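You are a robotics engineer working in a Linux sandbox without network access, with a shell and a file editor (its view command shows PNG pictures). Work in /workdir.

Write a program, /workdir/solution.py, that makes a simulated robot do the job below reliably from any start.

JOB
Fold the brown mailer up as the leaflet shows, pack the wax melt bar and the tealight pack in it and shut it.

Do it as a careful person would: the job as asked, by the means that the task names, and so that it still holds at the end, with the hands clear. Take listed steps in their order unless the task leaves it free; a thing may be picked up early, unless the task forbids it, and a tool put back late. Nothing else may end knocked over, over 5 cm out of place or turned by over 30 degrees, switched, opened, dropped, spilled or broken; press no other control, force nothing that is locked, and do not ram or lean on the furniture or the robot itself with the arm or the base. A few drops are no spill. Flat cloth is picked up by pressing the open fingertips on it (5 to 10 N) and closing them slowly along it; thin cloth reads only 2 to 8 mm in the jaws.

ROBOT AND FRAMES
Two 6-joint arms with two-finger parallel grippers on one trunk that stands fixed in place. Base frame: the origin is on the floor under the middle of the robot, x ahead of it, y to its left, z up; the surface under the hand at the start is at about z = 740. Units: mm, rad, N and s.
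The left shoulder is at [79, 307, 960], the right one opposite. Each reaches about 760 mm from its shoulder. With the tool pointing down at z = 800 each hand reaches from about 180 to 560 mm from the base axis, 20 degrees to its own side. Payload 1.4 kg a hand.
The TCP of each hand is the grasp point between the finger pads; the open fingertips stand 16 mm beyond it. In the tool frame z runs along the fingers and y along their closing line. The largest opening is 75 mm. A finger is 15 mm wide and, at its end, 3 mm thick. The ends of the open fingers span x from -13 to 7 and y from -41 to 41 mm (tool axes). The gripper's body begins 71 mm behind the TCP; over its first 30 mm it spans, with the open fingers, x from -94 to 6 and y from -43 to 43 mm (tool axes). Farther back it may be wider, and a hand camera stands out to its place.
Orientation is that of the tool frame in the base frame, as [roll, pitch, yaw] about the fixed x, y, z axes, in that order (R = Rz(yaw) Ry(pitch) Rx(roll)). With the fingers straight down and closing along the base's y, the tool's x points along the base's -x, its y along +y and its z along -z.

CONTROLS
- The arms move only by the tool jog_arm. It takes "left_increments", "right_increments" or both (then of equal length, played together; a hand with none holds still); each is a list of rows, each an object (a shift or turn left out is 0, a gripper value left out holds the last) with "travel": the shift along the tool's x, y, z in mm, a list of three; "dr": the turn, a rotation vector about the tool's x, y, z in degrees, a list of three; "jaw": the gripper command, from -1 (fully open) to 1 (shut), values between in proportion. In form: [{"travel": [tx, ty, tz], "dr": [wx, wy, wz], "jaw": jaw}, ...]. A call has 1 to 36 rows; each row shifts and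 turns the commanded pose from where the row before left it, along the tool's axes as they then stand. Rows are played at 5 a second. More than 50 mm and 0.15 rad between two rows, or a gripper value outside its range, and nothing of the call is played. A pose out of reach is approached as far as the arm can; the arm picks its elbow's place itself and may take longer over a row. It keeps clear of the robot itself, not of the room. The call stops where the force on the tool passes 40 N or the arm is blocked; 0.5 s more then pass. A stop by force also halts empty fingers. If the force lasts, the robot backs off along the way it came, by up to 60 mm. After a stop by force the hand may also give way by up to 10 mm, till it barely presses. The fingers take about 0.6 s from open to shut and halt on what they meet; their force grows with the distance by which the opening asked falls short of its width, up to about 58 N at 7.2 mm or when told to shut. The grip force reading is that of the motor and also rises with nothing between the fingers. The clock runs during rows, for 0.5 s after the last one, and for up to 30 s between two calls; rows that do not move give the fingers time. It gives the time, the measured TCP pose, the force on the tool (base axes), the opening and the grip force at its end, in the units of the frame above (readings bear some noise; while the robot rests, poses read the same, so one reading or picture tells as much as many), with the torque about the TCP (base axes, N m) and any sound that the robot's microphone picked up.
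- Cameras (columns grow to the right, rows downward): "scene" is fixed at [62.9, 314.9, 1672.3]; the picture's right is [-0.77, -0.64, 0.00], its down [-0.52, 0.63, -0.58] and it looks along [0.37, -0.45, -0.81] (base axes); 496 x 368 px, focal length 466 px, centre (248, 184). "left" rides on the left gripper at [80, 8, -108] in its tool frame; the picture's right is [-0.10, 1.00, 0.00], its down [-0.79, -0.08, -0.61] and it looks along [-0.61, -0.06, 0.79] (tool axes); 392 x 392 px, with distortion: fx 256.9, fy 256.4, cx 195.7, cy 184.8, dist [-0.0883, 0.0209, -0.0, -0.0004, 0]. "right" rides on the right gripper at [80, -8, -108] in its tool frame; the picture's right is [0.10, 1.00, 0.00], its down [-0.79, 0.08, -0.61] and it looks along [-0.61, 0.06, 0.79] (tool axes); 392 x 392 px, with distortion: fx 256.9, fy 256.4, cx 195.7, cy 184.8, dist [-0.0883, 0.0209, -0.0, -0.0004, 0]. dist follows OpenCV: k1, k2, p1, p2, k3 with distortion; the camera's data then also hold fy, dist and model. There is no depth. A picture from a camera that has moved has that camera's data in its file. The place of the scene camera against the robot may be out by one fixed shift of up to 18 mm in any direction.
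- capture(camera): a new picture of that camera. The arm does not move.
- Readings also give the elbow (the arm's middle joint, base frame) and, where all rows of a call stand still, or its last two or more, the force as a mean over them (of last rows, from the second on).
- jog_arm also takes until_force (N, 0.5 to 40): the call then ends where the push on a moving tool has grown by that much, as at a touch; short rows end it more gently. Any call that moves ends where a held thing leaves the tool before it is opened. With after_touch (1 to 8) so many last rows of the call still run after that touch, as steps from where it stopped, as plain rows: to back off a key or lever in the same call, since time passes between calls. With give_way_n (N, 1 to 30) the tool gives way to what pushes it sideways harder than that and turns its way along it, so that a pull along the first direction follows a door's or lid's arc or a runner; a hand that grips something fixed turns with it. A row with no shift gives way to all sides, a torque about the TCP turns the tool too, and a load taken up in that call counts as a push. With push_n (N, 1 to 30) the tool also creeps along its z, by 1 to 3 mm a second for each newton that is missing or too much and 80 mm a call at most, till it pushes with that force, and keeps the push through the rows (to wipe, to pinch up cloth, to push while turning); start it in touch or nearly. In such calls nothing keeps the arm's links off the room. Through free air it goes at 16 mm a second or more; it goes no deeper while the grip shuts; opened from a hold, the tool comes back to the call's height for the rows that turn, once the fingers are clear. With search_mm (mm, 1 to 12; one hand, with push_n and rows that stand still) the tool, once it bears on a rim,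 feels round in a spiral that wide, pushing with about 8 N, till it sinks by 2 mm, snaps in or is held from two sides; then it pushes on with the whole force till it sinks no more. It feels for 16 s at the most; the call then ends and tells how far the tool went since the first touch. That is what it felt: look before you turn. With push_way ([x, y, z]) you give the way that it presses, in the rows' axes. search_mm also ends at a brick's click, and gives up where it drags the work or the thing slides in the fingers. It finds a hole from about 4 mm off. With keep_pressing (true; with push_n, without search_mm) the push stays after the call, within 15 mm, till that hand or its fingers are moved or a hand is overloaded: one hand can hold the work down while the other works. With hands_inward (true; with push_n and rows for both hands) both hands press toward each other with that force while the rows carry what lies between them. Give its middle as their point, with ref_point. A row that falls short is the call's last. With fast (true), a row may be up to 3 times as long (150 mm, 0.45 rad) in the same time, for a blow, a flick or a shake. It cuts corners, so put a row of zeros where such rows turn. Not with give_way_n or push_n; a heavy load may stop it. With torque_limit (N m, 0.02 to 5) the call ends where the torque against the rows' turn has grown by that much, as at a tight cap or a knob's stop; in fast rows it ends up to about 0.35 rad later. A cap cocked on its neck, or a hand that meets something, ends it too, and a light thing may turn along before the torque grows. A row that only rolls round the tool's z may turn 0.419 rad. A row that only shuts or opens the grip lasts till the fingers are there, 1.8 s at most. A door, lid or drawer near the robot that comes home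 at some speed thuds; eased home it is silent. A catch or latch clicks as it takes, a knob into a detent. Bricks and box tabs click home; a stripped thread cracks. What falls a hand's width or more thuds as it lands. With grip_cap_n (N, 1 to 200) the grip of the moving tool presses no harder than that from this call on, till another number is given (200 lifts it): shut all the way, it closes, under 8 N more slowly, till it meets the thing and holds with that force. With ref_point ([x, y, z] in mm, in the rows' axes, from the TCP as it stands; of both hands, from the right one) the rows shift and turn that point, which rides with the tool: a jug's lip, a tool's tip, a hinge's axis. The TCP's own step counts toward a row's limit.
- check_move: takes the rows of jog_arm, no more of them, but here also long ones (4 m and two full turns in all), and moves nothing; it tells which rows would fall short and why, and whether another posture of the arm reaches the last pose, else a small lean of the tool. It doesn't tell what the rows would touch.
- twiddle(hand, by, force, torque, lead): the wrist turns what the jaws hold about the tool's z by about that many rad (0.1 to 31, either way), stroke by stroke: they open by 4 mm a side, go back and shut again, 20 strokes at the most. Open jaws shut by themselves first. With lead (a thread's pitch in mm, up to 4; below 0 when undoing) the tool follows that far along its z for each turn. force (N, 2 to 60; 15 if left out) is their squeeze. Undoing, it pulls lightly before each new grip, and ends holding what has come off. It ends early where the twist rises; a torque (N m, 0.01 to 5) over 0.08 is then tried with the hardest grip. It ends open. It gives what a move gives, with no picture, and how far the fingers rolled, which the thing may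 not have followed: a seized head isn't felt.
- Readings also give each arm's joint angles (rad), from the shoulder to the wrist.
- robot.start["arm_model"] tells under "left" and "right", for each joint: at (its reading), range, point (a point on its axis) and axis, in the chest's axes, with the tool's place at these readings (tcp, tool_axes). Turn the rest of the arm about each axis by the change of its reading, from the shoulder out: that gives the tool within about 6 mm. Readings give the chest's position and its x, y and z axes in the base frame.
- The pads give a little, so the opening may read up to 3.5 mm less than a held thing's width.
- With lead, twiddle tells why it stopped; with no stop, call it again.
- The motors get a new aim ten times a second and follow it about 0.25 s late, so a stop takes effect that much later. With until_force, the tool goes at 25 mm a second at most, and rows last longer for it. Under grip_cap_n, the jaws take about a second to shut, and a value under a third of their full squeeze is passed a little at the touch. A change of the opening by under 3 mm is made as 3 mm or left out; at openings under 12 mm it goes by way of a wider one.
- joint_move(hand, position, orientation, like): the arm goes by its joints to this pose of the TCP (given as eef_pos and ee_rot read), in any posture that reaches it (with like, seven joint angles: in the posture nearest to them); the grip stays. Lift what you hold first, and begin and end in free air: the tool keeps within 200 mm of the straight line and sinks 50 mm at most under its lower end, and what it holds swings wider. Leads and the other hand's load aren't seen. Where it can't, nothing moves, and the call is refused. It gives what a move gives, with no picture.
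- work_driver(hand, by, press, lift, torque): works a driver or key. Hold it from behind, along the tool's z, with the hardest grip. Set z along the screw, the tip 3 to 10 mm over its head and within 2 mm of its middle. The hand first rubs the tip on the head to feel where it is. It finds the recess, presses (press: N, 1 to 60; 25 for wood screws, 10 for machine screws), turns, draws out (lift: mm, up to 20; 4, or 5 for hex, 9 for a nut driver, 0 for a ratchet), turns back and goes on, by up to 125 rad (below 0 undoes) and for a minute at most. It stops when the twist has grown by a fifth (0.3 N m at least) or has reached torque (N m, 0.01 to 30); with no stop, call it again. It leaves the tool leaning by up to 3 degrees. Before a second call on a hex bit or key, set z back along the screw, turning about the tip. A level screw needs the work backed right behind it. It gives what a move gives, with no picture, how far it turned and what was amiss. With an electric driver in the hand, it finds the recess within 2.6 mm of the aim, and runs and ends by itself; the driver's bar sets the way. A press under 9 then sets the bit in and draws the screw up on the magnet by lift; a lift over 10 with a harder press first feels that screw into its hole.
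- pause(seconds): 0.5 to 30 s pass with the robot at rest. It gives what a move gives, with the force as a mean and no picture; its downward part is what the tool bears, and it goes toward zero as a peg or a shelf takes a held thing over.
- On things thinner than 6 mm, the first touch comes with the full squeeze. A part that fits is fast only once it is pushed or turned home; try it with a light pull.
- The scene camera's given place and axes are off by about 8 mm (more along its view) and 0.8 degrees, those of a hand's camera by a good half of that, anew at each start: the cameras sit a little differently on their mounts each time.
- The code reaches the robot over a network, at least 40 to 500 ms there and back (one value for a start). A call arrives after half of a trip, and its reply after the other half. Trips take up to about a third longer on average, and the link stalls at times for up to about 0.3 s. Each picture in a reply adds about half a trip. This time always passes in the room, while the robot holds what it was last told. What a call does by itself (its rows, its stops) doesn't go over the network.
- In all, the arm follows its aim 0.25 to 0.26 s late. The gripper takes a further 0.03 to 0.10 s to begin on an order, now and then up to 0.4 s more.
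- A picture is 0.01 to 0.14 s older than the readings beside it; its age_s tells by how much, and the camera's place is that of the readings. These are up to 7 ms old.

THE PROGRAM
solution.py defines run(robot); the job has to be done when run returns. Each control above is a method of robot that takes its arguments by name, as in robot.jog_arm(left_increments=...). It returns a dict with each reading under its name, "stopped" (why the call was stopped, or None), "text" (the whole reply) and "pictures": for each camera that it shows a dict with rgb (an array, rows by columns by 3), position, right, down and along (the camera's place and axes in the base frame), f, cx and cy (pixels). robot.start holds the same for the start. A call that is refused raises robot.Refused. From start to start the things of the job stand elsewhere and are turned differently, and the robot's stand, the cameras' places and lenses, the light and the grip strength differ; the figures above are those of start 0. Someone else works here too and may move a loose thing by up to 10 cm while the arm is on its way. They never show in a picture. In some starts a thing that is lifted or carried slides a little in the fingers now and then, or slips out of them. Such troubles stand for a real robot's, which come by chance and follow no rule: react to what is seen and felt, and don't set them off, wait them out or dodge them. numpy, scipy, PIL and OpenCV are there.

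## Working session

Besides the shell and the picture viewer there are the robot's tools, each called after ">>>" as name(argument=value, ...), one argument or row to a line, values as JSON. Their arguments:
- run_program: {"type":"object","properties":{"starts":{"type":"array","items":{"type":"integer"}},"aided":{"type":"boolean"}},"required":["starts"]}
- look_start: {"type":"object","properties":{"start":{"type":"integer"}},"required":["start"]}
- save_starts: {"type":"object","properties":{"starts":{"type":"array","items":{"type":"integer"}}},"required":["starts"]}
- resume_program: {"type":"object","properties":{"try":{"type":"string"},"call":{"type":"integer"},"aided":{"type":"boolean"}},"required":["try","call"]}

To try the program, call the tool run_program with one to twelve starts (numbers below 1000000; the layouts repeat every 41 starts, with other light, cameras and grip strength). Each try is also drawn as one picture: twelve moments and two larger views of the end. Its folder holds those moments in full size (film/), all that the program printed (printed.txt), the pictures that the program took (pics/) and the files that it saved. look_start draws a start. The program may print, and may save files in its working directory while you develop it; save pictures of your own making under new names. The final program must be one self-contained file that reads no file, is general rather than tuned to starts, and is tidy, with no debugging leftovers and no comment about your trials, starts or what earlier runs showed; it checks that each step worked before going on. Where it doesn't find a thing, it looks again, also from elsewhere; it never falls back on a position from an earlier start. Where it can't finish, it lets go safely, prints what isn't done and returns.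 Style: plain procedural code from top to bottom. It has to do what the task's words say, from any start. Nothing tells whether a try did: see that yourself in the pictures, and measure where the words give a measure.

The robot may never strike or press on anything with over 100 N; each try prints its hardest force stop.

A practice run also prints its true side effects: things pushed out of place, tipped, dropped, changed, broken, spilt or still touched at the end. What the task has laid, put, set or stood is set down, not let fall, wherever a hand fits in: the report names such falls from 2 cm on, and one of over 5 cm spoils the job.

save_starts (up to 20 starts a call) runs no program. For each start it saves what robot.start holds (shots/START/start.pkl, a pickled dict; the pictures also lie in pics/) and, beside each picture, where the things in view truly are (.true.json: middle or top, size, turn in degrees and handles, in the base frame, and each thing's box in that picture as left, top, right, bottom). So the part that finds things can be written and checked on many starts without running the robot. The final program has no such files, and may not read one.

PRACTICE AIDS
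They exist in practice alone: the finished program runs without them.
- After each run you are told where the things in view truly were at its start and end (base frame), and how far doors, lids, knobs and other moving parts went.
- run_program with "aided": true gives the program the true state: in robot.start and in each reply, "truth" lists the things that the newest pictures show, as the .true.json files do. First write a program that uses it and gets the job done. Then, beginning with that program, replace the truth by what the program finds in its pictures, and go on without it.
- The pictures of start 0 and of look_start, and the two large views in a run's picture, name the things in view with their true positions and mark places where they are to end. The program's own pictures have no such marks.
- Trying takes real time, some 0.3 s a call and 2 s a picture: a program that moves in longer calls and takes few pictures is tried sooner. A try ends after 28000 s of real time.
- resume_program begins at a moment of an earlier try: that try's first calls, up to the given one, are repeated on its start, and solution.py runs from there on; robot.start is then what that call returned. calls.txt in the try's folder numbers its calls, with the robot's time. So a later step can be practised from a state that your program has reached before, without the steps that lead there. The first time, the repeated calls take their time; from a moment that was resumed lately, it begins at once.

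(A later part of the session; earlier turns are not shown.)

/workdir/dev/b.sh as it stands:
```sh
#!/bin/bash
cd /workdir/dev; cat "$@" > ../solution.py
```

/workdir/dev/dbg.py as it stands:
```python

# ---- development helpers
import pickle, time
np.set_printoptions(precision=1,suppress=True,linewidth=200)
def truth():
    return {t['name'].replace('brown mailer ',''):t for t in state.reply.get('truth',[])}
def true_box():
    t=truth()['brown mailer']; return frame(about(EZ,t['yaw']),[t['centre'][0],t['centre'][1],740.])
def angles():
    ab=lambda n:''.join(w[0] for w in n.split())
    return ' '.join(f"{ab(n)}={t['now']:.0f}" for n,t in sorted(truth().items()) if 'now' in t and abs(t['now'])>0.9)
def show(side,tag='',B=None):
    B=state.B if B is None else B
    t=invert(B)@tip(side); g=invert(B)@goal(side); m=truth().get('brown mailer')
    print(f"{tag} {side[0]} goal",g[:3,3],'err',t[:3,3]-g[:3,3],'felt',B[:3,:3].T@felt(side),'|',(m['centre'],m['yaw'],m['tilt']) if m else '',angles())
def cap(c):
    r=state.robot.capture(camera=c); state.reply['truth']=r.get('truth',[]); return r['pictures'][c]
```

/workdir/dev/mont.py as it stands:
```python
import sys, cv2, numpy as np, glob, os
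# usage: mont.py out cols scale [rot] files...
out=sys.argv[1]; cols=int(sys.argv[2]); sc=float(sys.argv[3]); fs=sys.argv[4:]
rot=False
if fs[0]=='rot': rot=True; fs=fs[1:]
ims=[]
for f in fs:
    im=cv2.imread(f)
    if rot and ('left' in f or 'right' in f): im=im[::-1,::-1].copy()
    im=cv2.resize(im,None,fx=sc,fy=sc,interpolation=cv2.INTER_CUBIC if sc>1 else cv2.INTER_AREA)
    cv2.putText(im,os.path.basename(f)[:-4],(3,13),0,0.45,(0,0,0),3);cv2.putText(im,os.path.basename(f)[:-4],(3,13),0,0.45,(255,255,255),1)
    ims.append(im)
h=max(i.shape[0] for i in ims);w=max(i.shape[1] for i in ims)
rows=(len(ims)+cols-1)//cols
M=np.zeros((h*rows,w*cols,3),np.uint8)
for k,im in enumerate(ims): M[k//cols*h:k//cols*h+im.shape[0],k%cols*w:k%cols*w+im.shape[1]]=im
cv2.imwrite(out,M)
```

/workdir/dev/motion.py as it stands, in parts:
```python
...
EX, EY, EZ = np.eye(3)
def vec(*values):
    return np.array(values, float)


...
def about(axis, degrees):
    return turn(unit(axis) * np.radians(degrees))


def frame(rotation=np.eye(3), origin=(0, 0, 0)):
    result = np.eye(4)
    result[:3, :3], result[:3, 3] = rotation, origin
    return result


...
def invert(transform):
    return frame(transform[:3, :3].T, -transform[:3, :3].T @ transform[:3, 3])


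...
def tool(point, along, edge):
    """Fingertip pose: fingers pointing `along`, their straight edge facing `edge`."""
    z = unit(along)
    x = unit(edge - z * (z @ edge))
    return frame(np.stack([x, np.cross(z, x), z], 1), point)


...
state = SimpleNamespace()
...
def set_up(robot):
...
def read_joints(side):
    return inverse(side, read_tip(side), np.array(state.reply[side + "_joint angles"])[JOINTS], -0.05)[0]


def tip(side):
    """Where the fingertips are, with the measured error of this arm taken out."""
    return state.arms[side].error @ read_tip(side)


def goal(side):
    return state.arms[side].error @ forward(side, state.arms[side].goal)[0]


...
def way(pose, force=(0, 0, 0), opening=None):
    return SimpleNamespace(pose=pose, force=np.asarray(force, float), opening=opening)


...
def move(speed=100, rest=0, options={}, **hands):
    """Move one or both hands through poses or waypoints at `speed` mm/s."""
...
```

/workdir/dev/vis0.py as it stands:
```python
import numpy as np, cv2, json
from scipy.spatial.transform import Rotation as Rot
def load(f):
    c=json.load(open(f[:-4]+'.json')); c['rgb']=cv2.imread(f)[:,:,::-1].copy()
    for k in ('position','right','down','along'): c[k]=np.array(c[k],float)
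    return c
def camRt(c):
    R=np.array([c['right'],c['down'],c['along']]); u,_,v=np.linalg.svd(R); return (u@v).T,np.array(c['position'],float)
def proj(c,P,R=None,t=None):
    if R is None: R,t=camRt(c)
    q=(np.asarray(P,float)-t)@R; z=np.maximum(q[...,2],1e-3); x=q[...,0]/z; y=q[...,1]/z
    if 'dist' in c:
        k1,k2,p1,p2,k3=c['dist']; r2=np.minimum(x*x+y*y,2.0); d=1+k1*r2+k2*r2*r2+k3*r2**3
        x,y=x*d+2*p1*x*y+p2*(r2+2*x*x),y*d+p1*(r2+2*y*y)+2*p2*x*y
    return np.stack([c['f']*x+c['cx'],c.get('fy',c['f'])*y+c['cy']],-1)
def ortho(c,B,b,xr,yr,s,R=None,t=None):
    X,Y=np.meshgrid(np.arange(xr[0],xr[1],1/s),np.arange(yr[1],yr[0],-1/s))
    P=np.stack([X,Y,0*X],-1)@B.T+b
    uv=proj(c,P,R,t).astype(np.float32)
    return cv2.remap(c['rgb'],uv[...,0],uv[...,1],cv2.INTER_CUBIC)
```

>>> run_program(
  starts=[9],
  aided=true,
)

```text
start 9: the program ran to its end; ended at 52 s after 36 calls; force stops 0; side effects: order box is still touched; picture: runs/008_start9/film.png
truly, at the start (base frame, mm): brown mailer middle [360.0, -29.0, 741.0], turned -89.0 degrees; wax melt bar middle [401.0, 260.0, 749.0], turned -82.0 degrees; brown mailer inside top [364.0, -29.0, 743.0], turned -89.0 degrees; tealight pack middle [421.0, -362.0, 749.0], turned -75.0 degrees; brown mailer left front ear middle [277.0, 77.0, 741.0], turned to -0.0 degrees (shut 90.0, open 0.0); brown mailer front wall middle [277.0, -30.0, 741.0], turned to 0.0 degrees (shut 90.0, open 0.0); brown mailer left outer wall middle [359.0, 91.0, 741.0], turned to -0.0 degrees (shut 90.0, open 0.0); brown mailer left wall top middle [358.0, 126.0, 741.0], turned to -0.0 degrees (shut 90.0, open 0.0); brown mailer left inner wall middle [358.0, 159.0, 741.0], turned to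 -0.0 degrees (shut 90.0, open 0.0); brown mailer left back ear middle [440.0, 79.0, 741.0], turned to 0.0 degrees (shut 90.0, open 0.0); brown mailer right front ear middle [280.0, -138.0, 741.0], turned to -0.0 degrees (shut 90.0, open 0.0); brown mailer back wall middle [443.0, -28.0, 741.0], turned to -0.0 degrees (shut 90.0, open 0.0); brown mailer right outer wall middle [362.0, -149.0, 741.0], turned to -0.0 degrees (shut 90.0, open 0.0); brown mailer left lid wing middle [523.0, 73.0, 741.0], turned to 0.0 degrees (shut 90.0, open 0.0); brown mailer right wall top middle [362.0, -184.0, 741.0], turned to -0.0 degrees (shut 90.0, open 0.0); brown mailer right back ear middle [443.0, -136.0, 741.0], turned to 0.0 degrees (shut 90.0, open 0.0)
truly, at the end (base frame, mm): brown mailer middle [360.0, -28.0, 741.0], turned -89.0 degrees; wax melt bar middle [401.0, 260.0, 749.0], turned -82.0 degrees; brown mailer inside top [364.0, -28.0, 743.0], turned -89.0 degrees; tealight pack middle [421.0, -362.0, 749.0], turned -75.0 degrees; brown mailer right inner wall middle [362.0, -217.0, 742.0], turned to 0.4 degrees (shut 90.0, open 0.0); brown mailer right wall top middle [361.0, -183.0, 742.0], turned to 0.2 degrees (shut 90.0, open 0.0); brown mailer front wall middle [277.0, -29.0, 742.0], turned to 0.0 degrees (shut 90.0, open 0.0); brown mailer right outer wall middle [361.0, -148.0, 742.0], turned to 0.0 degrees (shut 90.0, open 0.0); brown mailer left outer wall middle [359.0, 92.0, 741.0], turned to 0.0 degrees (shut 90.0, open 0.0); brown mailer back wall middle [443.0, -28.0, 741.0], turned to -0.0 degrees (shut 90.0, open 0.0); brown mailer left front ear middle [277.0, 78.0, 742.0], turned to 0.0 degrees (shut 90.0, open 0.0); brown mailer right front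 ear middle [279.0, -137.0, 742.0], turned to 0.0 degrees (shut 90.0, open 0.0); brown mailer left back ear middle [441.0, 80.0, 742.0], turned to 0.0 degrees (shut 90.0, open 0.0); brown mailer left wall top middle [359.0, 127.0, 742.0], turned to -0.0 degrees (shut 90.0, open 0.0); brown mailer right back ear middle [443.0, -135.0, 742.0], turned to 0.0 degrees (shut 90.0, open 0.0); brown mailer left inner wall middle [358.0, 160.0, 741.0], turned to -0.0 degrees (shut 90.0, open 0.0)
truly, parts that move: brown mailer left front ear turns from 90 (shut) to 0 (open) degrees: -0 at the start, -0 to -0 on the way, 0 at the end; brown mailer front wall turns from 90 (shut) to 0 (open) degrees: 0 at the start, 0 to 0 on the way, 0 at the end; brown mailer left outer wall turns from 90 (shut) to 0 (open) degrees: -0 at the start, -0 to -0 on the way, 0 at the end; brown mailer left wall top turns from 90 (shut) to 0 (open) degrees: -0 at the start, -0 to -0 on the way, -0 at the end; brown mailer left inner wall turns from 90 (shut) to 0 (open) degrees: -0 at the start, -0 to -0 on the way, -0 at the end; brown mailer left back ear turns from 90 (shut) to 0 (open) degrees: 0 at the start, 0 to 0 on the way, 0 at the end; brown mailer right front ear turns from 90 (shut) to 0 (open) degrees: -0 at the start, -0 to -0 on the way, 0 at the end; brown mailer back wall turns from 90 (shut) to 0 (open) degrees: -0 at the start, -0 to -0 on the way, -0 at the end
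.8 -0.9] [ 0.2  1.5 -0.5] [360.0, -29.0, 741.0]
[ -0.8   3.4 -17.3] [ 2.9 -5.2 13.8] [-0.7  0.8 -0.2] [-0.7  4.4  3.4  7.2  4.6 -1.5] [-4.2  4.3 -2.9] [360.0, -29.0, 741.0]
[  1.8   1.5 -24.6] [-1.  -1.8 21.3] [-0.3  1.8 -0.1] [-0.8  5.9  3.7  3.8  6.1 -2. ] [-2.9  3.6 -3.4] [360.0, -29.0, 741.0]
[ -0.8  -2.7 -18.8] [ 2.1 -0.2 13.8] [ 0.3  0.1 -0.2] [ 0.4  4.1  2.8  1.9  0.5 -0.6] [-3.1 -1.  -1.5] [360.0, -29.0, 741.0]
[  0.2  -1.5 -19.4] [ 0.9 -2.4 14.9] [0.9 0.8 0.7] [ 0.2  4.3  2.8  2.2  2.3 -0.9] [-1.7  1.4 -2.1] [360.0, -29.0, 741.0]
[  2.3   2.6 -14.7] [-0.9 -4.4 10.9] [-0.6  0.7  0. ] [-1.   3.2  2.3  3.   5.8 -1.8] [-0.8  3.2 -1.7] [360.0, -29.0, 741.0]
[  0.3  -0.9 -12.2] [ 0.  -0.7  8.4] [-0.1  0.2  0.1] [-0.1  2.3  1.7  1.6  1.6 -0.9] [-1.5  0.3 -1.2] [360.0, -29.0, 741.0]
[ -1.1  -0.7 -16.9] [ 4.5 -1.1 12.7] [0.3 1.1 0.2] [ 0.1  3.9  2.7  3.9  1.5 -0.8] [-3.9  0.4 -1.8] [360.0, -29.0, 741.0]
[ -2.5   1.1 -22.8] [ 3.4 -3.4 17.3] [ 0.  -0.1  0.3] [ 0.1  6.   3.8  7.8  2.8 -1. ] [-6.9  4.2 -3.9] [360.0, -29.0, 741.0]
 l goal [-20.6  -0.3   5.6] err [-2.1 -1.4 -1.8] felt [ -1.2  -0.5 -11.7] | ([360.0, -29.0, 741.0], -89.0, 0) 
z0 2.803825184695823
 r goal [205.3 -25.   11.9] err [ 2.1 -2.2  1.6] felt [-2.5 -0.2 -2.8] | ([360.0, -29.0, 741.0], -89.0, 0) 
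 r goal [199.3 -25.   11.9] err [ 6.5 -1.7  1.3] felt [-4.   0.5 -3.9] | ([360.0, -29.0, 741.0], -89.0, 0) 
 r goal [193.3 -25.   11.9] err [2.1 0.4 1.4] felt [-2.2  0.2 -1.1] | ([360.0, -29.0, 741.0], -89.0, 0) 
 r goal [187.3 -25.   11.9] err [5.7 1.7 1.2] felt [-3.6  0.  -3.3] | ([360.0, -29.0, 741.0], -89.0, 0) 
 r goal [181.3 -25.   11.9] err [11.   1.3  0.8] felt [-5.3  0.1 -5. ] | ([360.0, -29.0, 741.0], -89.0, 0) 
 r goal [181.1 -25.   14.4] err [11.1  1.  -1.7] felt [-3.9 -0.7 -0.9] | ([360.0, -29.0, 741.0], -89.0, 0) 
 r goal [180.3 -25.   17.4] err [11.4  0.9 -3.8] felt [-3.2 -0.6  1.2] | ([360.0, -29.0, 741.0], -89.0, 0) 
 r goal [179.3 -25.   21.4] err [12.1  1.2 -4.9] felt [-3.  -0.1  2.4] | ([360.0, -29.0, 741.0], -89.0, 0) row=1
 r goal [178.3 -25.   25.4] err [12.6  1.1 -4.6] felt [-3.2 -0.1  1.8] | ([360.0, -29.0, 741.0], -89.0, 0) riw=2 row=2 rwt=2
 r goal [176.8 -25.   31.4] err [13.4  1.1 -4.2] felt [-3.6 -0.1  1.3] | ([360.0, -28.0, 741.0], -89.0, 0) riw=4 row=3 rwt=4
 r goal [175.1 -25.   38.4] err [ 1.6 -0.7 -2.7] felt [0.2 0.2 4.3] | ([360.0, -28.0, 741.0], -89.0, 0) 
 r goal [172.6 -25.   48.4] err [ 1.4  1.  -1.5] felt [-0.2 -0.2  2.3] | ([360.0, -28.0, 741.0], -89.0, 0)
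```

```bash
cd /workdir/dev; R=$(ls -d ../runs/*/ | tail -1); echo $R; cat $R/printed.txt; python3 - <<E
import pickle,numpy as np
np.set_printoptions(precision=2,suppress=True)
L=pickle.load(open('$R/log.pkl','rb'))
T=np.array([-J.T@w for F,w,e,J in L]);E=np.array([e for F,w,e,J in L])
for j in range(6):
    c=np.polyfit(E[:,j],T[:,j],1); print(j+1,c,np.std(T[:,j]-np.polyval(c,E[:,j])).round(3),T[:,j].std().round(3))
E
P=$R/pics; F=($(ls $P/*right.png)); S=($(ls $P/*scene.png)); python3 mont.py ../v/m.png 4 1 rot ${F[@]:1} ${S[@]:1}
```

```text
../runs/008_start9/
 l goal [-20.  -0.  -2.] err [-0.6 -0.3  7.6] felt [ 2.1  0.9 -7.4] | ([360.0, -29.0, 741.0], -89.0, 0) 
 r goal [212.3 -25.    7.6] err [-2.8 -2.4  5.6] felt [-2.9  0.1 -5.5] | ([360.0, -29.0, 741.0], -89.0, 0) 
[ -1.6  -3.3 -17.7] [ 2.9 -0.6 12.8] [0.7 0.8 0.4] [ 0.4  3.9  2.7  2.  -0.8 -0.5] [-3.9 -2.  -1.1] [360.0, -29.0, 741.0]
[ 0.7  0.9 -5.3] [-1.1 -2.6  1.8] [-0.3 -0.5  1.1] [-0.4  0.6  0.9  2.   1.9 -1. ] [ 0.3  1.4 -0.5] [360.0, -29.0, 741.0]
[  1.6   0.3 -17.1] [-0.2 -3.9 11.9] [0.1 1.4 0.4] [-0.4  3.7  2.6  1.9  3.8 -1.4] [-0.4  2.5 -1.6] [360.0, -29.0, 741.0]
[  3.   -4.7 -23.7] [-2.4  2.6 17.4] [0.7 1.7 0.3] [ 0.2  4.9  2.4 -3.3  2.1 -1. ] [-0.4  0.9 -2. ] [360.0, -29.0, 741.0]
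[ -4.1   2.  -22.1] [ 2.4 -2.6 16.4] [-1.  -0.6  0.9] [ 0.2  5.9  4.5 10.   2.3 -0.9] [-7.3  4.2 -4. ] [360.0, -29.0, 741.0]
[ 1.2  0.1 -8.5] [-3.4  1.   3.4] [-1.2  0.2  0.3] [-0.3  1.2  1.4  0.9  2.3 -1. ] [ 0.7  1.6 -0.9] [360.0, -29.0, 741.0]
[ -0.3  -2.1 -11. ] [-2.1  3.1  6. ] [-0.6  0.2  0.3] [ 0.2  1.9  1.6  0.9  0.2 -0.6] [-2.1 -0.9 -0.7] [360.0, -29.0, 741.0]
[ 0.5  0.4 -7.5] [ 1.4 -2.3  3.7] [-0.5  0.5  0.5] [-0.2  1.1  1.3  1.8  1.8 -0.9] [ 0.2  1.5 -0.5] [360.0, -29.0, 741.0]
[ -0.8   3.4 -17.3] [ 2.9 -5.2 13.8] [-0.7  0.8 -0.2] [-0.7  4.4  3.4  7.2  4.6 -1.5] [-4.2  4.3 -2.9] [360.0, -29.0, 741.0]
[  1.8   1.5 -24.6] [-1.  -1.8 21.3] [-0.3  1.8 -0.1] [-0.8  5.9  3.7  3.8  6.1 -2. ] [-2.9  3.6 -3.4] [360.0, -29.0, 741.0]
[ -0.8  -2.7 -18.8] [ 2.1 -0.2 13.8] [ 0.3  0.1 -0.2] [ 0.4  4.1  2.8  1.9  0.5 -0.6] [-3.1 -1.  -1.5] [360.0, -29.0, 741.0]
[  0.2  -1.5 -19.4] [ 0.9 -2.4 14.9] [0.9 0.8 0.7] [ 0.2  4.3  2.8  2.2  2.3 -0.9] [-1.7  1.4 -2.1] [360.0, -29.0, 741.0]
[  2.3   2.6 -14.7] [-0.9 -4.4 10.9] [-0.6  0.7  0. ] [-1.   3.2  2.3  3.   5.8 -1.8] [-0.8  3.2 -1.7] [360.0, -29.0, 741.0]
[  0.3  -0.9 -12.2] [ 0.  -0.7  8.4] [-0.1  0.2  0.1] [-0.1  2.3  1.7  1.6  1.6 -0.9] [-1.5  0.3 -1.2] [360.0, -29.0, 741.0]
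[ -1.1  -0.7 -16.9] [ 4.5 -1.1 12.7] [0.3 1.1 0.2] [ 0.1  3.9  2.7  3.9  1.5 -0.8] [-3.9  0.4 -1.8] [360.0, -29.0, 741.0]
[ -2.5   1.1 -22.8] [ 3.4 -3.4 17.3] [ 0.  -0.1  0.3] [ 0.1  6.   3.8  7.8  2.8 -1. ] [-6.9  4.2 -3.9] [360.0, -29.0, 741.0]
 l goal [-20.6  -0.3   5.6] err [-2.1 -1.4 -1.8] felt [ -1.2  -0.5 -11.7] | ([360.0, -29.0, 741.0], -89.0, 0) 
z0 2.803825184695823
 r goal [205.3 -25.   11.9] err [ 2.1 -2.2  1.6] felt [-2.5 -0.2 -2.8] | ([360.0, -29.0, 741.0], -89.0, 0) 
 r goal [199.3 -25.   11.9] err [ 6.5 -1.7  1.3] felt [-4.   0.5 -3.9] | ([360.0, -29.0, 741.0], -89.0, 0) 
 r goal [193.3 -25.   11.9] err [2.1 0.4 1.4] felt [-2.2  0.2 -1.1] | ([360.0, -29.0, 741.0], -89.0, 0) 
 r goal [187.3 -25.   11.9] err [5.7 1.7 1.2] felt [-3.6  0.  -3.3] | ([360.0, -29.0, 741.0], -89.0, 0) 
 r goal [181.3 -25.   11.9] err [11.   1.3  0.8] felt [-5.3  0.1 -5. ] | ([360.0, -29.0, 741.0], -89.0, 0) 
 r goal [181.1 -25.   14.4] err [11.1  1.  -1.7] felt [-3.9 -0.7 -0.9] | ([360.0, -29.0, 741.0], -89.0, 0) 
 r goal [180.3 -25.   17.4] err [11.4  0.9 -3.8] felt [-3.2 -0.6  1.2] | ([360.0, -29.0, 741.0], -89.0, 0) 
 r goal [179.3 -25.   21.4] err [12.1  1.2 -4.9] felt [-3.  -0.1  2.4] | ([360.0, -29.0, 741.0], -89.0, 0) row=1
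 r goal [178.3 -25.   25.4] err [12.6  1.1 -4.6] felt [-3.2 -0.1  1.8] | ([360.0, -29.0, 741.0], -89.0, 0) riw=2 row=2 rwt=2
 r goal [176.8 -25.   31.4] err [13.4  1.1 -4.2] felt [-3.6 -0.1  1.3] | ([360.0, -28.0, 741.0], -89.0, 0) riw=4 row=3 rwt=4
 r goal [175.1 -25.   38.4] err [ 1.6 -0.7 -2.7] felt [0.2 0.2 4.3] | ([360.0, -28.0, 741.0], -89.0, 0) 
 r goal [172.6 -25.   48.4] err [ 1.4  1.  -1.5] felt [-0.2 -0.2  2.3] | ([360.0, -28.0, 741.0], -89.0, 0) 
1 [82.95 -0.05] 0.392 0.711
2 [80.32 -0.01] 0.541 2.406
3 [97.09 -1.13] 0.843 1.849
4 [10.84  0.05] 0.452 0.733
5 [9.85 0.09] 0.121 0.335
6 [9.19 0.01] 0.052 0.084
```

View /workdir/v/m.png

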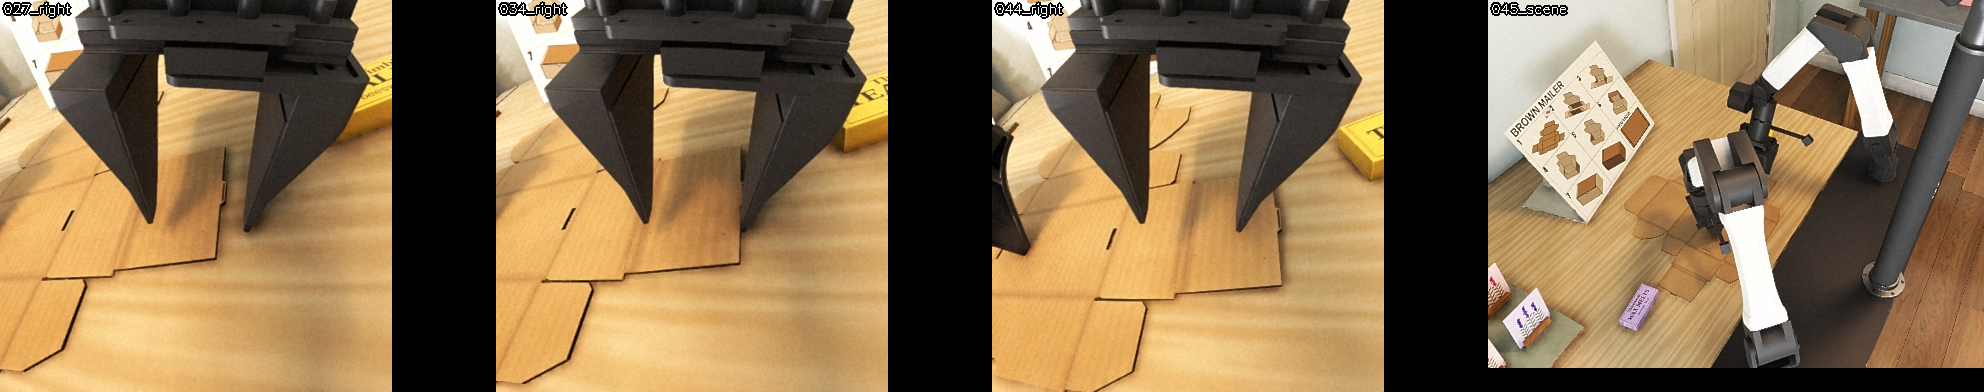

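```bash
cd /workdir/dev; cat >> motion.py <<'E'


def touch(side, pose, depth=5.0, height=12.0):
    """Set the fingertips down near `pose` and stay where they landed."""
    move(speed=120, **{side: frame(origin=(0, 0, height)) @ pose})
    move(speed=35, rest=1, **{side: frame(origin=(0, 0, -depth)) @ pose})
    state.arms[side].goal = read_joints(side)
    return tip(side)
E
cat > e6.py <<'E'
def run(robot):
    set_up(robot); B=state.B=true_box()
    T=lambda p,a,e: B@tool(vec(*p),vec(*a),vec(*e))
    hold=lambda z: T((-30,15,z),(0.45,0.0,-1),(-1,-0.5,0))
    th=np.radians(25); a=vec(0,np.sin(th),-np.cos(th)); n=vec(0,np.cos(th),np.sin(th)); op=36
    S=lambda y,z: T(vec(35,y,z)+n*op/2,a,(1,0,0))
    move(speed=150,left=way(hold(60),opening=0),right=way(S(-128,60),opening=op))
    p=touch('left',hold(3)); move(left=way(p,(0,0,-18)),rest=2); show('left'); cap('right')
    for F,top,sp in ((5,45,60),):
        p=touch('right',S(-126,0)); z0=(invert(B)@p)[2,3]-n[2]*op/2; print('z0',z0)
        move(speed=30,right=way(S(-112,z0),B[:3,:3]@vec(0,3,-1.5)),rest=1); show('right')
        y0=(invert(B)@tip('right'))[1,3]-n[1]*op/2; print('y0',y0)
        state.arms['right'].goal=read_joints('right')
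        arc=[]
        for ph in np.radians(np.arange(0,top+1,7.5)):
            arc.append(way(S(y0+63*(1-np.cos(ph)),z0+63*np.sin(ph)),B[:3,:3]@vec(0,np.cos(ph),-np.sin(ph))*F))
        move(speed=sp,right=arc); show('right'); cap('right')
        move(speed=60,right=[way(S(y0+63*(1-np.cos(ph))-15,z0+63*np.sin(ph)+10)),way(S(-135,50))]); show('right')
        for k in range(3):
            state.reply=robot.pause(seconds=2); show('right')
    cap('right'); cap('scene')
E
./b.sh motion.py dbg.py e6.py; cat > last.sh <<'E'
#!/bin/bash
# usage: last.sh [cols] [scale] [n-th last]
cd /workdir/dev; R=$(ls -d ../runs/*/ | tail -${3:-1} | head -1); P=$R/pics
python3 mont.py ../v/m.png ${1:-4} ${2:-1} rot $(ls $P/*.png | grep -v /000_)
E
chmod +x last.sh
```

```text
(no output)
```

>>> run_program(
  starts=[35],
  aided=true,
)

```text
start 35: the program ran to its end; ended at 26 s after 16 calls; force stops 0; side effects: order box is still touched; picture: runs/009_start35/film.png
truly, at the start (base frame, mm): brown mailer middle [486.0, 11.0, 741.0], turned -92.0 degrees; wax melt bar middle [470.0, 294.0, 749.0], turned -107.0 degrees; brown mailer inside top [490.0, 10.0, 743.0], turned -92.0 degrees; tealight pack middle [482.0, -339.0, 749.0], turned -95.0 degrees; brown mailer left front ear middle [407.0, 120.0, 741.0], turned to -0.0 degrees (shut 90.0, open 0.0); brown mailer front wall middle [403.0, 13.0, 741.0], turned to 0.0 degrees (shut 90.0, open 0.0); brown mailer left outer wall middle [489.0, 130.0, 741.0], turned to -0.0 degrees (shut 90.0, open 0.0); brown mailer left wall top middle [490.0, 165.0, 741.0], turned to -0.0 degrees (shut 90.0, open 0.0); brown mailer left inner wall middle [491.0, 199.0, 741.0], turned to -0.0 degrees (shut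 90.0, open 0.0); brown mailer right front ear middle [401.0, -95.0, 741.0], turned to -0.0 degrees (shut 90.0, open 0.0); brown mailer left back ear middle [570.0, 116.0, 741.0], turned to 0.0 degrees (shut 90.0, open 0.0); brown mailer back wall middle [569.0, 8.0, 741.0], turned to -0.0 degrees (shut 90.0, open 0.0); brown mailer right outer wall middle [482.0, -109.0, 741.0], turned to -0.0 degrees (shut 90.0, open 0.0); brown mailer right wall top middle [481.0, -144.0, 741.0], turned to -0.0 degrees (shut 90.0, open 0.0); brown mailer right back ear middle [564.0, -99.0, 741.0], turned to 0.0 degrees (shut 90.0, open 0.0); brown mailer right inner wall middle [480.0, -178.0, 741.0], turned to -0.0 degrees (shut 90.0, open 0.0)
truly, at the end (base frame, mm): brown mailer middle [486.0, 11.0, 741.0], turned -92.0 degrees; wax melt bar middle [470.0, 294.0, 749.0], turned -107.0 degrees; brown mailer inside top [490.0, 10.0, 743.0], turned -92.0 degrees; tealight pack middle [482.0, -339.0, 749.0], turned -95.0 degrees; brown mailer back wall middle [569.0, 8.0, 741.0], turned to 0.0 degrees (shut 90.0, open 0.0); brown mailer front wall middle [403.0, 13.0, 741.0], turned to 0.0 degrees (shut 90.0, open 0.0); brown mailer left outer wall middle [489.0, 130.0, 741.0], turned to 0.0 degrees (shut 90.0, open 0.0); brown mailer left back ear middle [570.0, 116.0, 741.0], turned to 0.0 degrees (shut 90.0, open 0.0); brown mailer right front ear middle [401.0, -95.0, 742.0], turned to -0.0 degrees (shut 90.0, open 0.0); brown mailer left wall top middle [490.0, 165.0, 742.0], turned to -0.0 degrees (shut 90.0, open 0.0); brown mailer left front ear middle [407.0, 120.0, 741.0], turned to 0.0 degrees (shut 90.0, open 0.0); brown mailer lid middle [650.0, 6.0, 741.0], turned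 to -0.0 degrees (shut 90.0, open 0.0); brown mailer left inner wall middle [491.0, 199.0, 741.0], turned to -0.0 degrees (shut 90.0, open 0.0); brown mailer right outer wall middle [482.0, -109.0, 741.0], turned to 0.0 degrees (shut 90.0, open 0.0); brown mailer right back ear middle [564.0, -99.0, 741.0], turned to 0.0 degrees (shut 90.0, open 0.0); brown mailer left lid wing middle [653.0, 106.0, 741.0], turned to 0.0 degrees (shut 90.0, open 0.0)
truly, parts that move: brown mailer left front ear turns from 90 (shut) to 0 (open) degrees: -0 at the start, -0 to -0 on the way, 0 at the end; brown mailer front wall turns from 90 (shut) to 0 (open) degrees: 0 at the start, 0 to 0 on the way, 0 at the end; brown mailer left outer wall turns from 90 (shut) to 0 (open) degrees: -0 at the start, -0 to -0 on the way, 0 at the end; brown mailer left wall top turns from 90 (shut) to 0 (open) degrees: -0 at the start, -0 to -0 on the way, -0 at the end; brown mailer left inner wall turns from 90 (shut) to 0 (open) degrees: -0 at the start, -0 to -0 on the way, -0 at the end; brown mailer right front ear turns from 90 (shut) to 0 (open) degrees: -0 at the start, -0 to -0 on the way, -0 at the end; brown mailer left back ear turns from 90 (shut) to 0 (open) degrees: 0 at the start, 0 to 0 on the way, 0 at the end; brown mailer back wall turns from 90 (shut) to 0 (open) degrees: -0 at the start, -0 to -0 on the way, 0 at the end
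 l goal [-31.6  18.3   5. ] err [-0.9 -0.8 -2.2] felt [  0.5   0.1 -19.4] | ([486.0, 11.0, 741.0], -92.0, 0) 
z0 0.3142507842848401
 r goal [ 35.  -95.7   7.9] err [0.6 7.8 5.3] felt [ 0.5  1.9 -2.8] | ([486.0, 11.0, 741.0], -92.0, 0) 
y0 -104.2402437106231
 r goal [ 35.  -69.5  52.5] err [ 1.5 11.4 -5.8] felt [-0.1 -1.3  1.1] | ([486.0, 11.0, 741.0], -92.0, 0) 
 r goal [  35.  -118.7   57.6] err [-1.2 -1.6 -3.9] felt [-0.4 -0.6  3. ] | ([486.0, 11.0, 741.0], -92.0, 0) 
 r goal [  35.  -118.7   57.6] err [-1.8 -1.2 -3.6] felt [-0.3 -0.7  2.8] | ([486.0, 11.0, 741.0], -92.0, 0) 
 r goal [  35.  -118.7   57.6] err [-1.7 -1.4 -3.5] felt [-0.3 -0.6  2.7] | ([486.0, 11.0, 741.0], -92.0, 0) 
 r goal [  35.  -118.7   57.6] err [-1.7 -1.5 -3.4] felt [-0.3 -0.6  2.7] | ([486.0, 11.0, 741.0], -92.0, 0)
```

```bash
cd /workdir/dev; cat > e6.py <<'E'
def run(robot):
    set_up(robot); B=state.B=true_box()
    T=lambda p,a,e: B@tool(vec(*p),vec(*a),vec(*e))
    hold=lambda z: T((-30,15,z),(0.45,0.0,-1),(-1,-0.5,0))
    op=36
    move(speed=150,left=way(hold(60),opening=0),right=way(T((35,-110,60),(0,.4,-1),(1,0,0)),opening=op))
    p=touch('left',hold(3)); move(left=way(p,(0,0,-22)),rest=2); show('left'); cap('right')
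    for tilt,F,top,sp in ((25,5,30,60),(15,6,30,60),(40,6,30,60),(25,8,50,60)):
        print('--',tilt,F)
        th=np.radians(tilt); a=vec(0,np.sin(th),-np.cos(th)); n=vec(0,np.cos(th),np.sin(th))
        S=lambda y,z: T(vec(35,y,z)+n*op/2,a,(1,0,0))
        at=lambda:(invert(B)@tip('right'))[:3,3]-n*op/2
        p=touch('right',S(-124,0)); z0=at()[2]; print('touch',at())
        move(speed=20,right=[way(S(-122,z0-1),B[:3,:3]@vec(0,2,-3)),way(S(-112,z0-1),B[:3,:3]@vec(0,F,-3))],rest=1); show('right'); print('edge',at())
        y0=at()[1]
        state.arms['right'].goal=read_joints('right')
        arc=[]
        for ph in np.radians(np.arange(0,top+1,7.5)):
            arc.append(way(S(y0+63*(1-np.cos(ph)),z0+63*np.sin(ph)),B[:3,:3]@vec(0,np.cos(ph),-np.sin(ph))*F))
        move(speed=sp,right=arc); show('right'); print('arc',at()); cap('right')
        move(speed=60,right=[way(S(y0+63*(1-np.cos(ph))-15,z0+63*np.sin(ph)+10)),way(S(-135,50))]); show('right')
        if truth()['front wall']['now']>3: break
    for k in range(3):
        state.reply=robot.pause(seconds=2); show('right')
    cap('right')
E
./b.sh motion.py dbg.py e6.py
```

```text
(no output)
```

>>> run_program(
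  starts=[35],
  aided=true,
)

```text
start 35: the program crashed; ended at 30 s after 20 calls; force stops 1, the hardest at 40 N; side effects: order box is still touched; order box front is still touched; picture: runs/010_start35/film.png
truly, at the start (base frame, mm): brown mailer middle [486.0, 11.0, 741.0], turned -92.0 degrees; wax melt bar middle [470.0, 294.0, 749.0], turned -107.0 degrees; brown mailer inside top [490.0, 10.0, 743.0], turned -92.0 degrees; tealight pack middle [482.0, -339.0, 749.0], turned -95.0 degrees; brown mailer left front ear middle [407.0, 120.0, 741.0], turned to -0.0 degrees (shut 90.0, open 0.0); brown mailer front wall middle [403.0, 13.0, 741.0], turned to 0.0 degrees (shut 90.0, open 0.0); brown mailer left outer wall middle [489.0, 130.0, 741.0], turned to -0.0 degrees (shut 90.0, open 0.0); brown mailer left wall top middle [490.0, 165.0, 741.0], turned to -0.0 degrees (shut 90.0, open 0.0); brown mailer left inner wall middle [491.0, 199.0, 741.0], turned to -0.0 degrees (shut 90.0, open 0.0); brown mailer right front ear middle [401.0, -95.0, 741.0], turned to -0.0 degrees (shut 90.0, open 0.0); brown mailer left back ear middle [570.0, 116.0, 741.0], turned to 0.0 degrees (shut 90.0, open 0.0); brown mailer back wall middle [569.0, 8.0, 741.0], turned to -0.0 degrees (shut 90.0, open 0.0); brown mailer right outer wall middle [482.0, -109.0, 741.0], turned to -0.0 degrees (shut 90.0, open 0.0); brown mailer right wall top middle [481.0, -144.0, 741.0], turned to -0.0 degrees (shut 90.0, open 0.0); brown mailer right back ear middle [564.0, -99.0, 741.0], turned to 0.0 degrees (shut 90.0, open 0.0); brown mailer right inner wall middle [480.0, -178.0, 741.0], turned to -0.0 degrees (shut 90.0, open 0.0)
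truly, at the end (base frame, mm): brown mailer middle [491.0, 10.0, 741.0], turned -89.0 degrees; wax melt bar middle [470.0, 294.0, 749.0], turned -107.0 degrees; brown mailer inside top [495.0, 10.0, 743.0], turned -89.0 degrees; tealight pack middle [482.0, -339.0, 749.0], turned -95.0 degrees; brown mailer front wall middle [409.0, 9.0, 741.0], turned to -0.0 degrees (shut 90.0, open 0.0); brown mailer back wall middle [574.0, 11.0, 742.0], turned to 0.0 degrees (shut 90.0, open 0.0); brown mailer left outer wall middle [490.0, 130.0, 742.0], turned to 0.0 degrees (shut 90.0, open 0.0); brown mailer right front ear middle [411.0, -98.0, 742.0], turned to 0.0 degrees (shut 90.0, open 0.0); brown mailer left back ear middle [571.0, 119.0, 742.0], turned to 0.0 degrees (shut 90.0, open 0.0); brown mailer left wall top middle [489.0, 165.0, 742.0], turned to -0.0 degrees (shut 90.0, open 0.0); brown mailer left front ear middle [408.0, 117.0, 742.0], turned to 0.0 degrees (shut 90.0, open 0.0); brown mailer right outer wall middle [493.0, -110.0, 742.0], turned to 0.1 degrees (shut 90.0, open 0.0); brown mailer lid middle [656.0, 12.0, 742.0], turned to -0.0 degrees (shut 90.0, open 0.0); brown mailer left inner wall middle [489.0, 199.0, 742.0], turned to -0.0 degrees (shut 90.0, open 0.0); brown mailer right back ear middle [574.0, -96.0, 742.0], turned to 0.0 degrees (shut 90.0, open 0.0); brown mailer left lid wing middle [654.0, 112.0, 742.0], turned to 0.0 degrees (shut 90.0, open 0.0)
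truly, parts that move: brown mailer left front ear turns from 90 (shut) to 0 (open) degrees: -0 at the start, -0 to -0 on the way, 0 at the end; brown mailer front wall turns from 90 (shut) to 0 (open) degrees: 0 at the start, 0 to 0.1 on the way, -0 at the end; brown mailer left outer wall turns from 90 (shut) to 0 (open) degrees: -0 at the start, -0 to -0 on the way, 0 at the end; brown mailer left wall top turns from 90 (shut) to 0 (open) degrees: -0 at the start, -0 to -0 on the way, -0 at the end; brown mailer left inner wall turns from 90 (shut) to 0 (open) degrees: -0 at the start, -0 to -0 on the way, -0 at the end; brown mailer right front ear turns from 90 (shut) to 0 (open) degrees: -0 at the start, -0 to -0 on the way, 0 at the end; brown mailer left back ear turns from 90 (shut) to 0 (open) degrees: 0 at the start, 0 to 0 on the way, 0 at the end; brown mailer back wall turns from 90 (shut) to 0 (open) degrees: -0 at the start, -0 to -0 on the way, 0 at the end
 l goal [-31.   18.6   5.1] err [-1.5 -1.  -2.8] felt [  0.3  -0.2 -23.1] | ([486.0, 11.0, 741.0], -92.0, 0) 
-- 25 5
touch [  32.7 -126.1    0.4]
 r goal [ 35.  -95.7   7. ] err [ 2.  -2.4  1.2] felt [ 0.6  6.1 -5.9] | ([486.0, 11.0, 741.0], -92.0, 0) 
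edge [  37.  -114.4    0.6]
 r goal [ 35.  -89.6  39.5] err [ 0.1 15.9 -1.4] felt [ 0.1 -1.3  1.6] | ([486.0, 10.0, 741.0], -92.0, 0) 
arc [ 35.1 -90.1  30.5]
 r goal [  35.  -118.7   57.6] err [ 1.4  0.8 -2.2] felt [ 0.  -2.2  2.8] | ([486.0, 10.0, 741.0], -92.0, 0) 
-- 15 6
touch [  36.3 -120.5    0.7]
 r goal [ 35.  -94.6   4.4] err [2.4 0.3 1.2] felt [ 0.7  5.6 -4.1] | ([488.0, 10.0, 741.0], -91.0, 0) 
edge [  37.4 -111.7    0.9]
 r goal [ 35.  -85.8  36.9] err [-3.6 25.8 -6.7] felt [ 0.6 -2.3  3.5] | ([491.0, 10.0, 741.0], -89.0, 0) 
arc [ 31.4 -77.4  25.5]
 r goal [  35.  -117.6   54.7] err [ 2.5  1.  -9.1] felt [ 0.2 -3.2  3.1] | ([491.0, 10.0, 741.0], -89.0, 0) 
-- 40 6
touch [  35.2 -123.     0.2]
STOP stopped in row 7 (right hand): the force on the tool passed its limit at 40 N (the readings are from after the stop); the commanded pose is now the measured one
Traceback (most recent call last):
  File "solution.py", line 261, in run
    move(speed=20,right=[way(S(-122,z0-1),B[:3,:3]@vec(0,2,-3)),way(S(-112,z0-1),B[:3,:3]@vec(0,F,-3))],rest=1); show('right'); print('edge',at())
    ~~~~^^^^^^^^^^^^^^^^^^^^^^^^^^^^^^^^^^^^^^^^^^^^^^^^^^^^^^^^^^^^^^^^^^^^^^^^^^^^^^^^^^^^^^^^^^^^^^^^^^^^^^^
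  File "solution.py", line 211, in move
    play({side: part + [part[-1]] * rest for side, part in rows.items()}, **options)
    ~~~~^^^^^^^^^^^^^^^^^^^^^^^^^^^^^^^^^^^^^^^^^^^^^^^^^^^^^^^^^^^^^^^^^^^^^^^^^^^^
  File "solution.py", line 193, in play
    raise Trouble(state.reply["stopped"])
<run_path>.Trouble: stopped in row 7 (right hand): the force on the tool passed its limit at 40 N (the readings are from after the stop); the commanded pose is now the measured one
```

```bash
cd /workdir/dev; R=$(ls -d ../runs/*/ | tail -1); head -12 $R/printed.txt; ./last.sh 3 1.2
```

```text
 l goal [-31.   18.6   5.1] err [-1.5 -1.  -2.8] felt [  0.3  -0.2 -23.1] | ([486.0, 11.0, 741.0], -92.0, 0) 
-- 25 5
touch [  32.7 -126.1    0.4]
 r goal [ 35.  -95.7   7. ] err [ 2.  -2.4  1.2] felt [ 0.6  6.1 -5.9] | ([486.0, 11.0, 741.0], -92.0, 0) 
edge [  37.  -114.4    0.6]
 r goal [ 35.  -89.6  39.5] err [ 0.1 15.9 -1.4] felt [ 0.1 -1.3  1.6] | ([486.0, 10.0, 741.0], -92.0, 0) 
arc [ 35.1 -90.1  30.5]
 r goal [  35.  -118.7   57.6] err [ 1.4  0.8 -2.2] felt [ 0.  -2.2  2.8] | ([486.0, 10.0, 741.0], -92.0, 0) 
-- 15 6
touch [  36.3 -120.5    0.7]
 r goal [ 35.  -94.6   4.4] err [2.4 0.3 1.2] felt [ 0.7  5.6 -4.1] | ([488.0, 10.0, 741.0], -91.0, 0) 
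edge [  37.4 -111.7    0.9]
```

View /workdir/v/m.png

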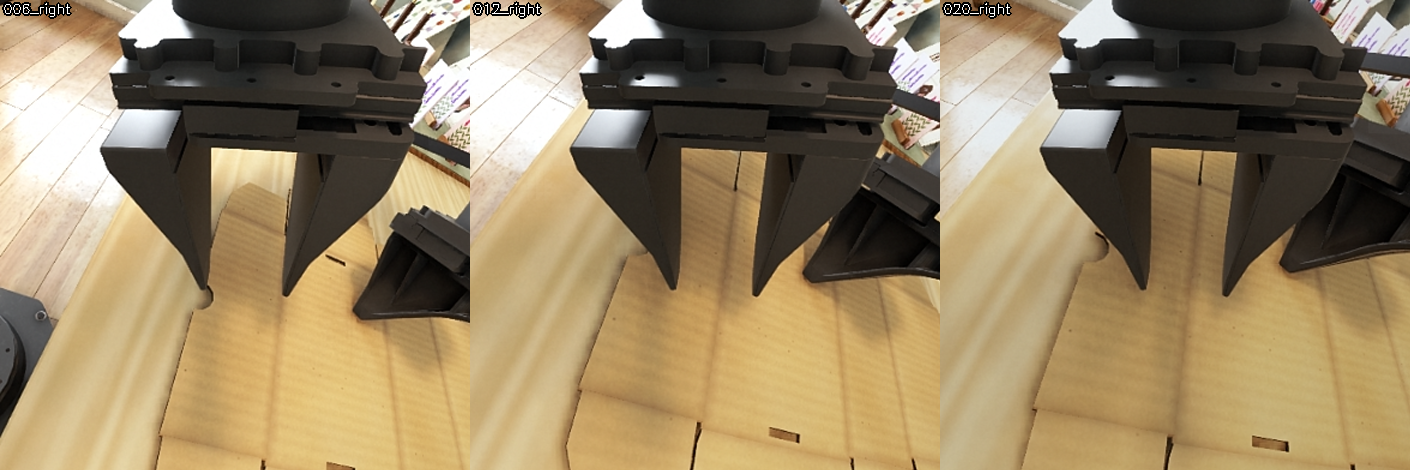

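```bash
cd /workdir/dev; cat > t5.py <<'E'
from vis0 import *
import pickle
ims=[];s=0.3
for i in list(range(0,40,2)):
    c=pickle.load(open(f'../shots/{i+(i==34)}/start.pkl','rb'))['pictures']['scene']
    B=np.array([[0,1,0],[-1,0,0],[0,0,1.]])
    im=ortho(c,B,np.array([0,0,740.]),(-650,650),(50,950),s)[:,:,::-1].copy()
    T=lambda x,y:(int((-y+650)*s),int((950-x)*s))
    for x in range(100,950,100):
        for y in range(-600,650,100): cv2.circle(im,T(x,y),1 if y else 2,(255,0,0) if x!=300 else (0,0,255),-1)
    cv2.putText(im,str(i+(i==34)),(2,15),0,0.5,(255,0,255),2)
    ims.append(im)
cv2.imwrite('../v/m.png',np.vstack([np.hstack(ims[k:k+4]) for k in range(0,20,4)]))
E
python3 t5.py
```

```text
(no output)
```

View /workdir/v/m.png

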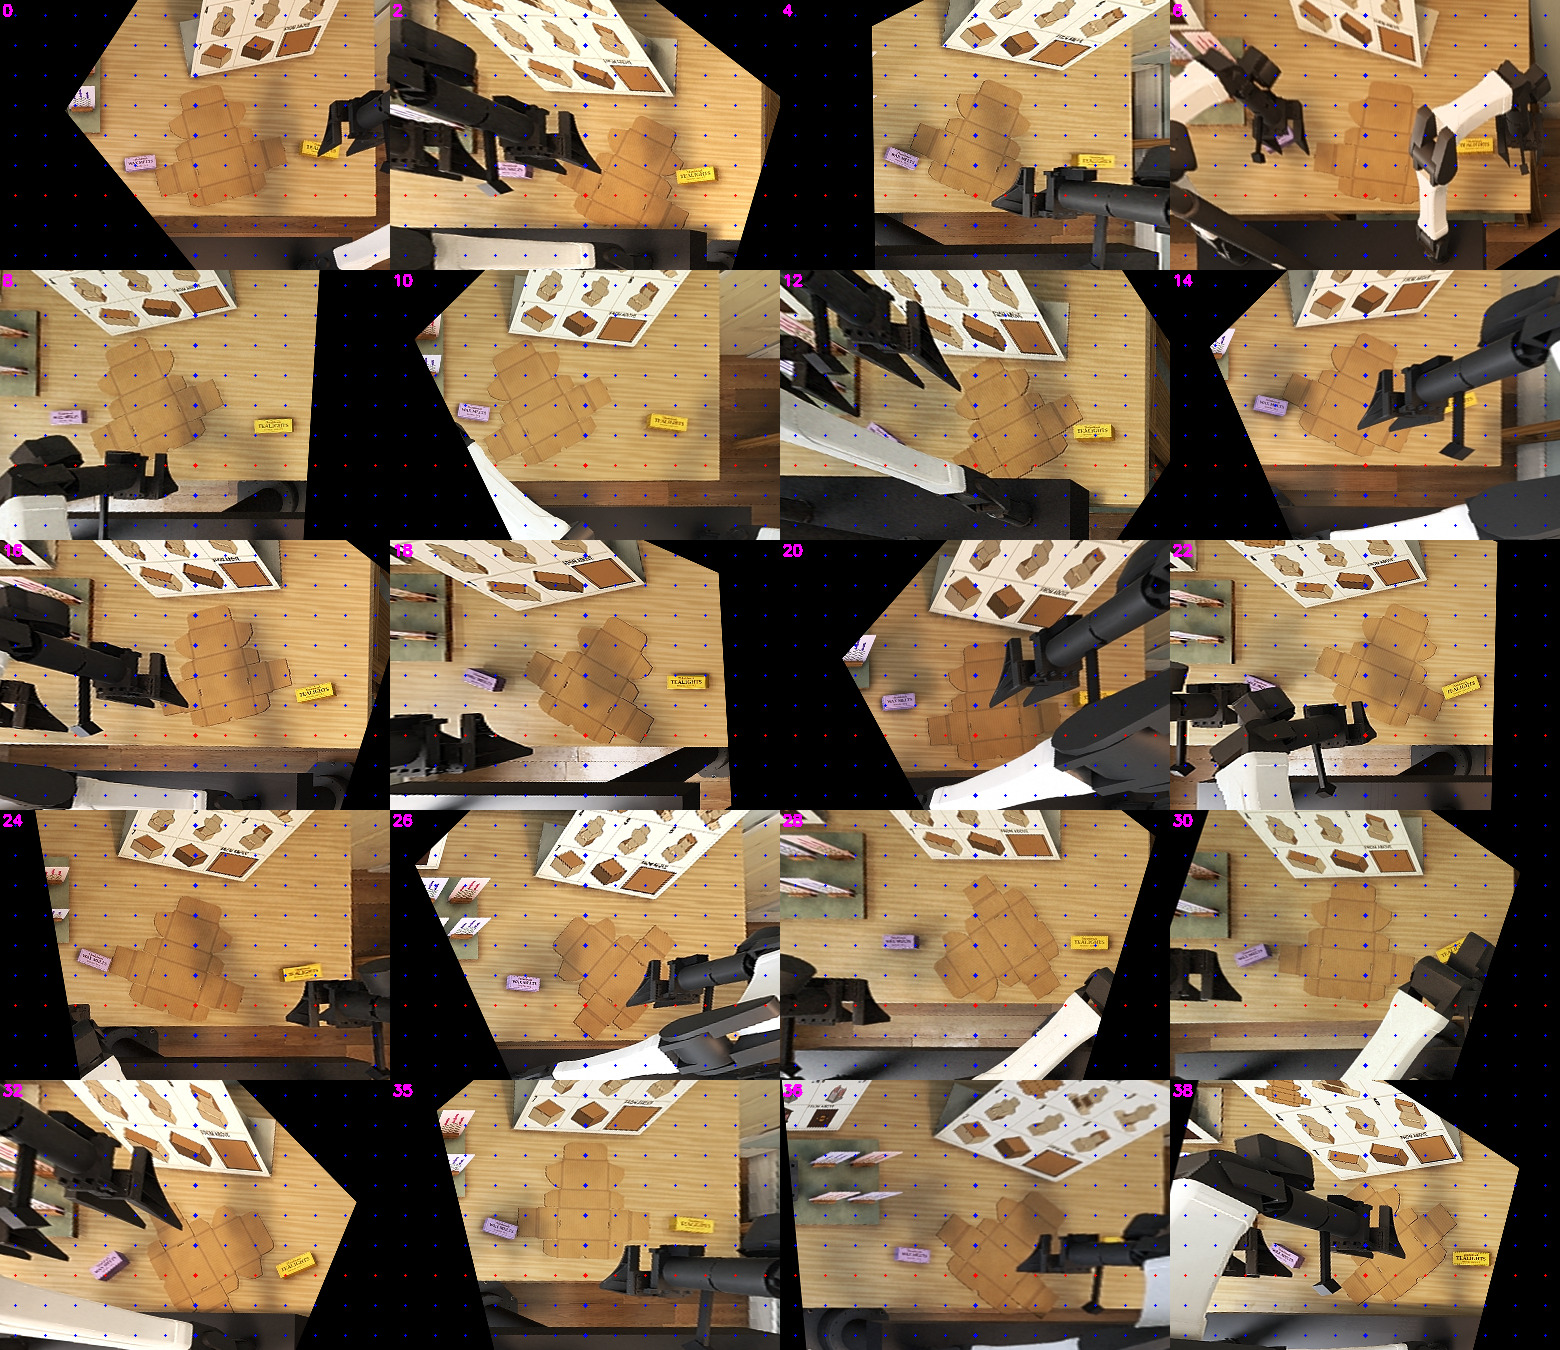

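```bash
cd /workdir/dev; cat > e7.py <<'E'
def run(robot):
    set_up(robot); B=state.B=true_box()
    T=lambda p,a,e: state.B@tool(vec(*p),vec(*a),vec(*e))
    P=lambda z: T((0,10,z),(0,0.45,-1),(0,-1,0))
    move(speed=150,left=way(P(60),opening=70))
    p=touch('left',P(3)); move(left=way(p,(0,0,-12)),rest=1); show('left')
    N=frame(about(EZ,-90),(362,0,740))
    move(speed=50,left=way(N@invert(B)@p,(-3,0,-12)),rest=2); show('left')
    move(speed=60,left=way(frame(origin=(0,0,30))@goal('left'),opening=0)); cap('left')
    B=state.B=true_box()
    hold=lambda z: T((-30,35,z),(0.45,-0.15,-1),(-1,-0.5,0))
    op=50
    def S(y,z,tilt):
        th=np.radians(tilt); a=vec(0,np.sin(th),-np.cos(th)); n=vec(0,np.cos(th),np.sin(th))
        return T(vec(35,y,z)+n*op/2,a,(1,0,0))
    move(speed=150,left=hold(30),right=way(S(-140,60,45),opening=op))
    p=touch('left',hold(3)); move(left=way(p,(0,0,-15)),rest=2); show('left')
    move(speed=60,right=[S(-140,-22,45),S(-102,-22,45)]); show('right'); cap('right')
    def A(ph,r=46): return S(-51.5-r*np.cos(np.radians(ph)),1.5+r*np.sin(np.radians(ph)),45)
    last=-20
    for top in (30,50,70,90,105,120,140):
        move(speed=40,right=[A(ph) for ph in range(last,top+1,5)],rest=2); show('right',f'at {top}')
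        last=max(-10,top-70)
        move(speed=40,right=[A(ph) for ph in range(top,last-1,-5)],rest=2); show('right','   back')
        state.reply=robot.pause(seconds=5); show('right','   wait')
        if top in(50,90,140): cap('right')
    state.reply=robot.pause(seconds=30); show('right','   wait')
    cap('scene')
E
./b.sh motion.py dbg.py e7.py
```

```text
(no output)
```

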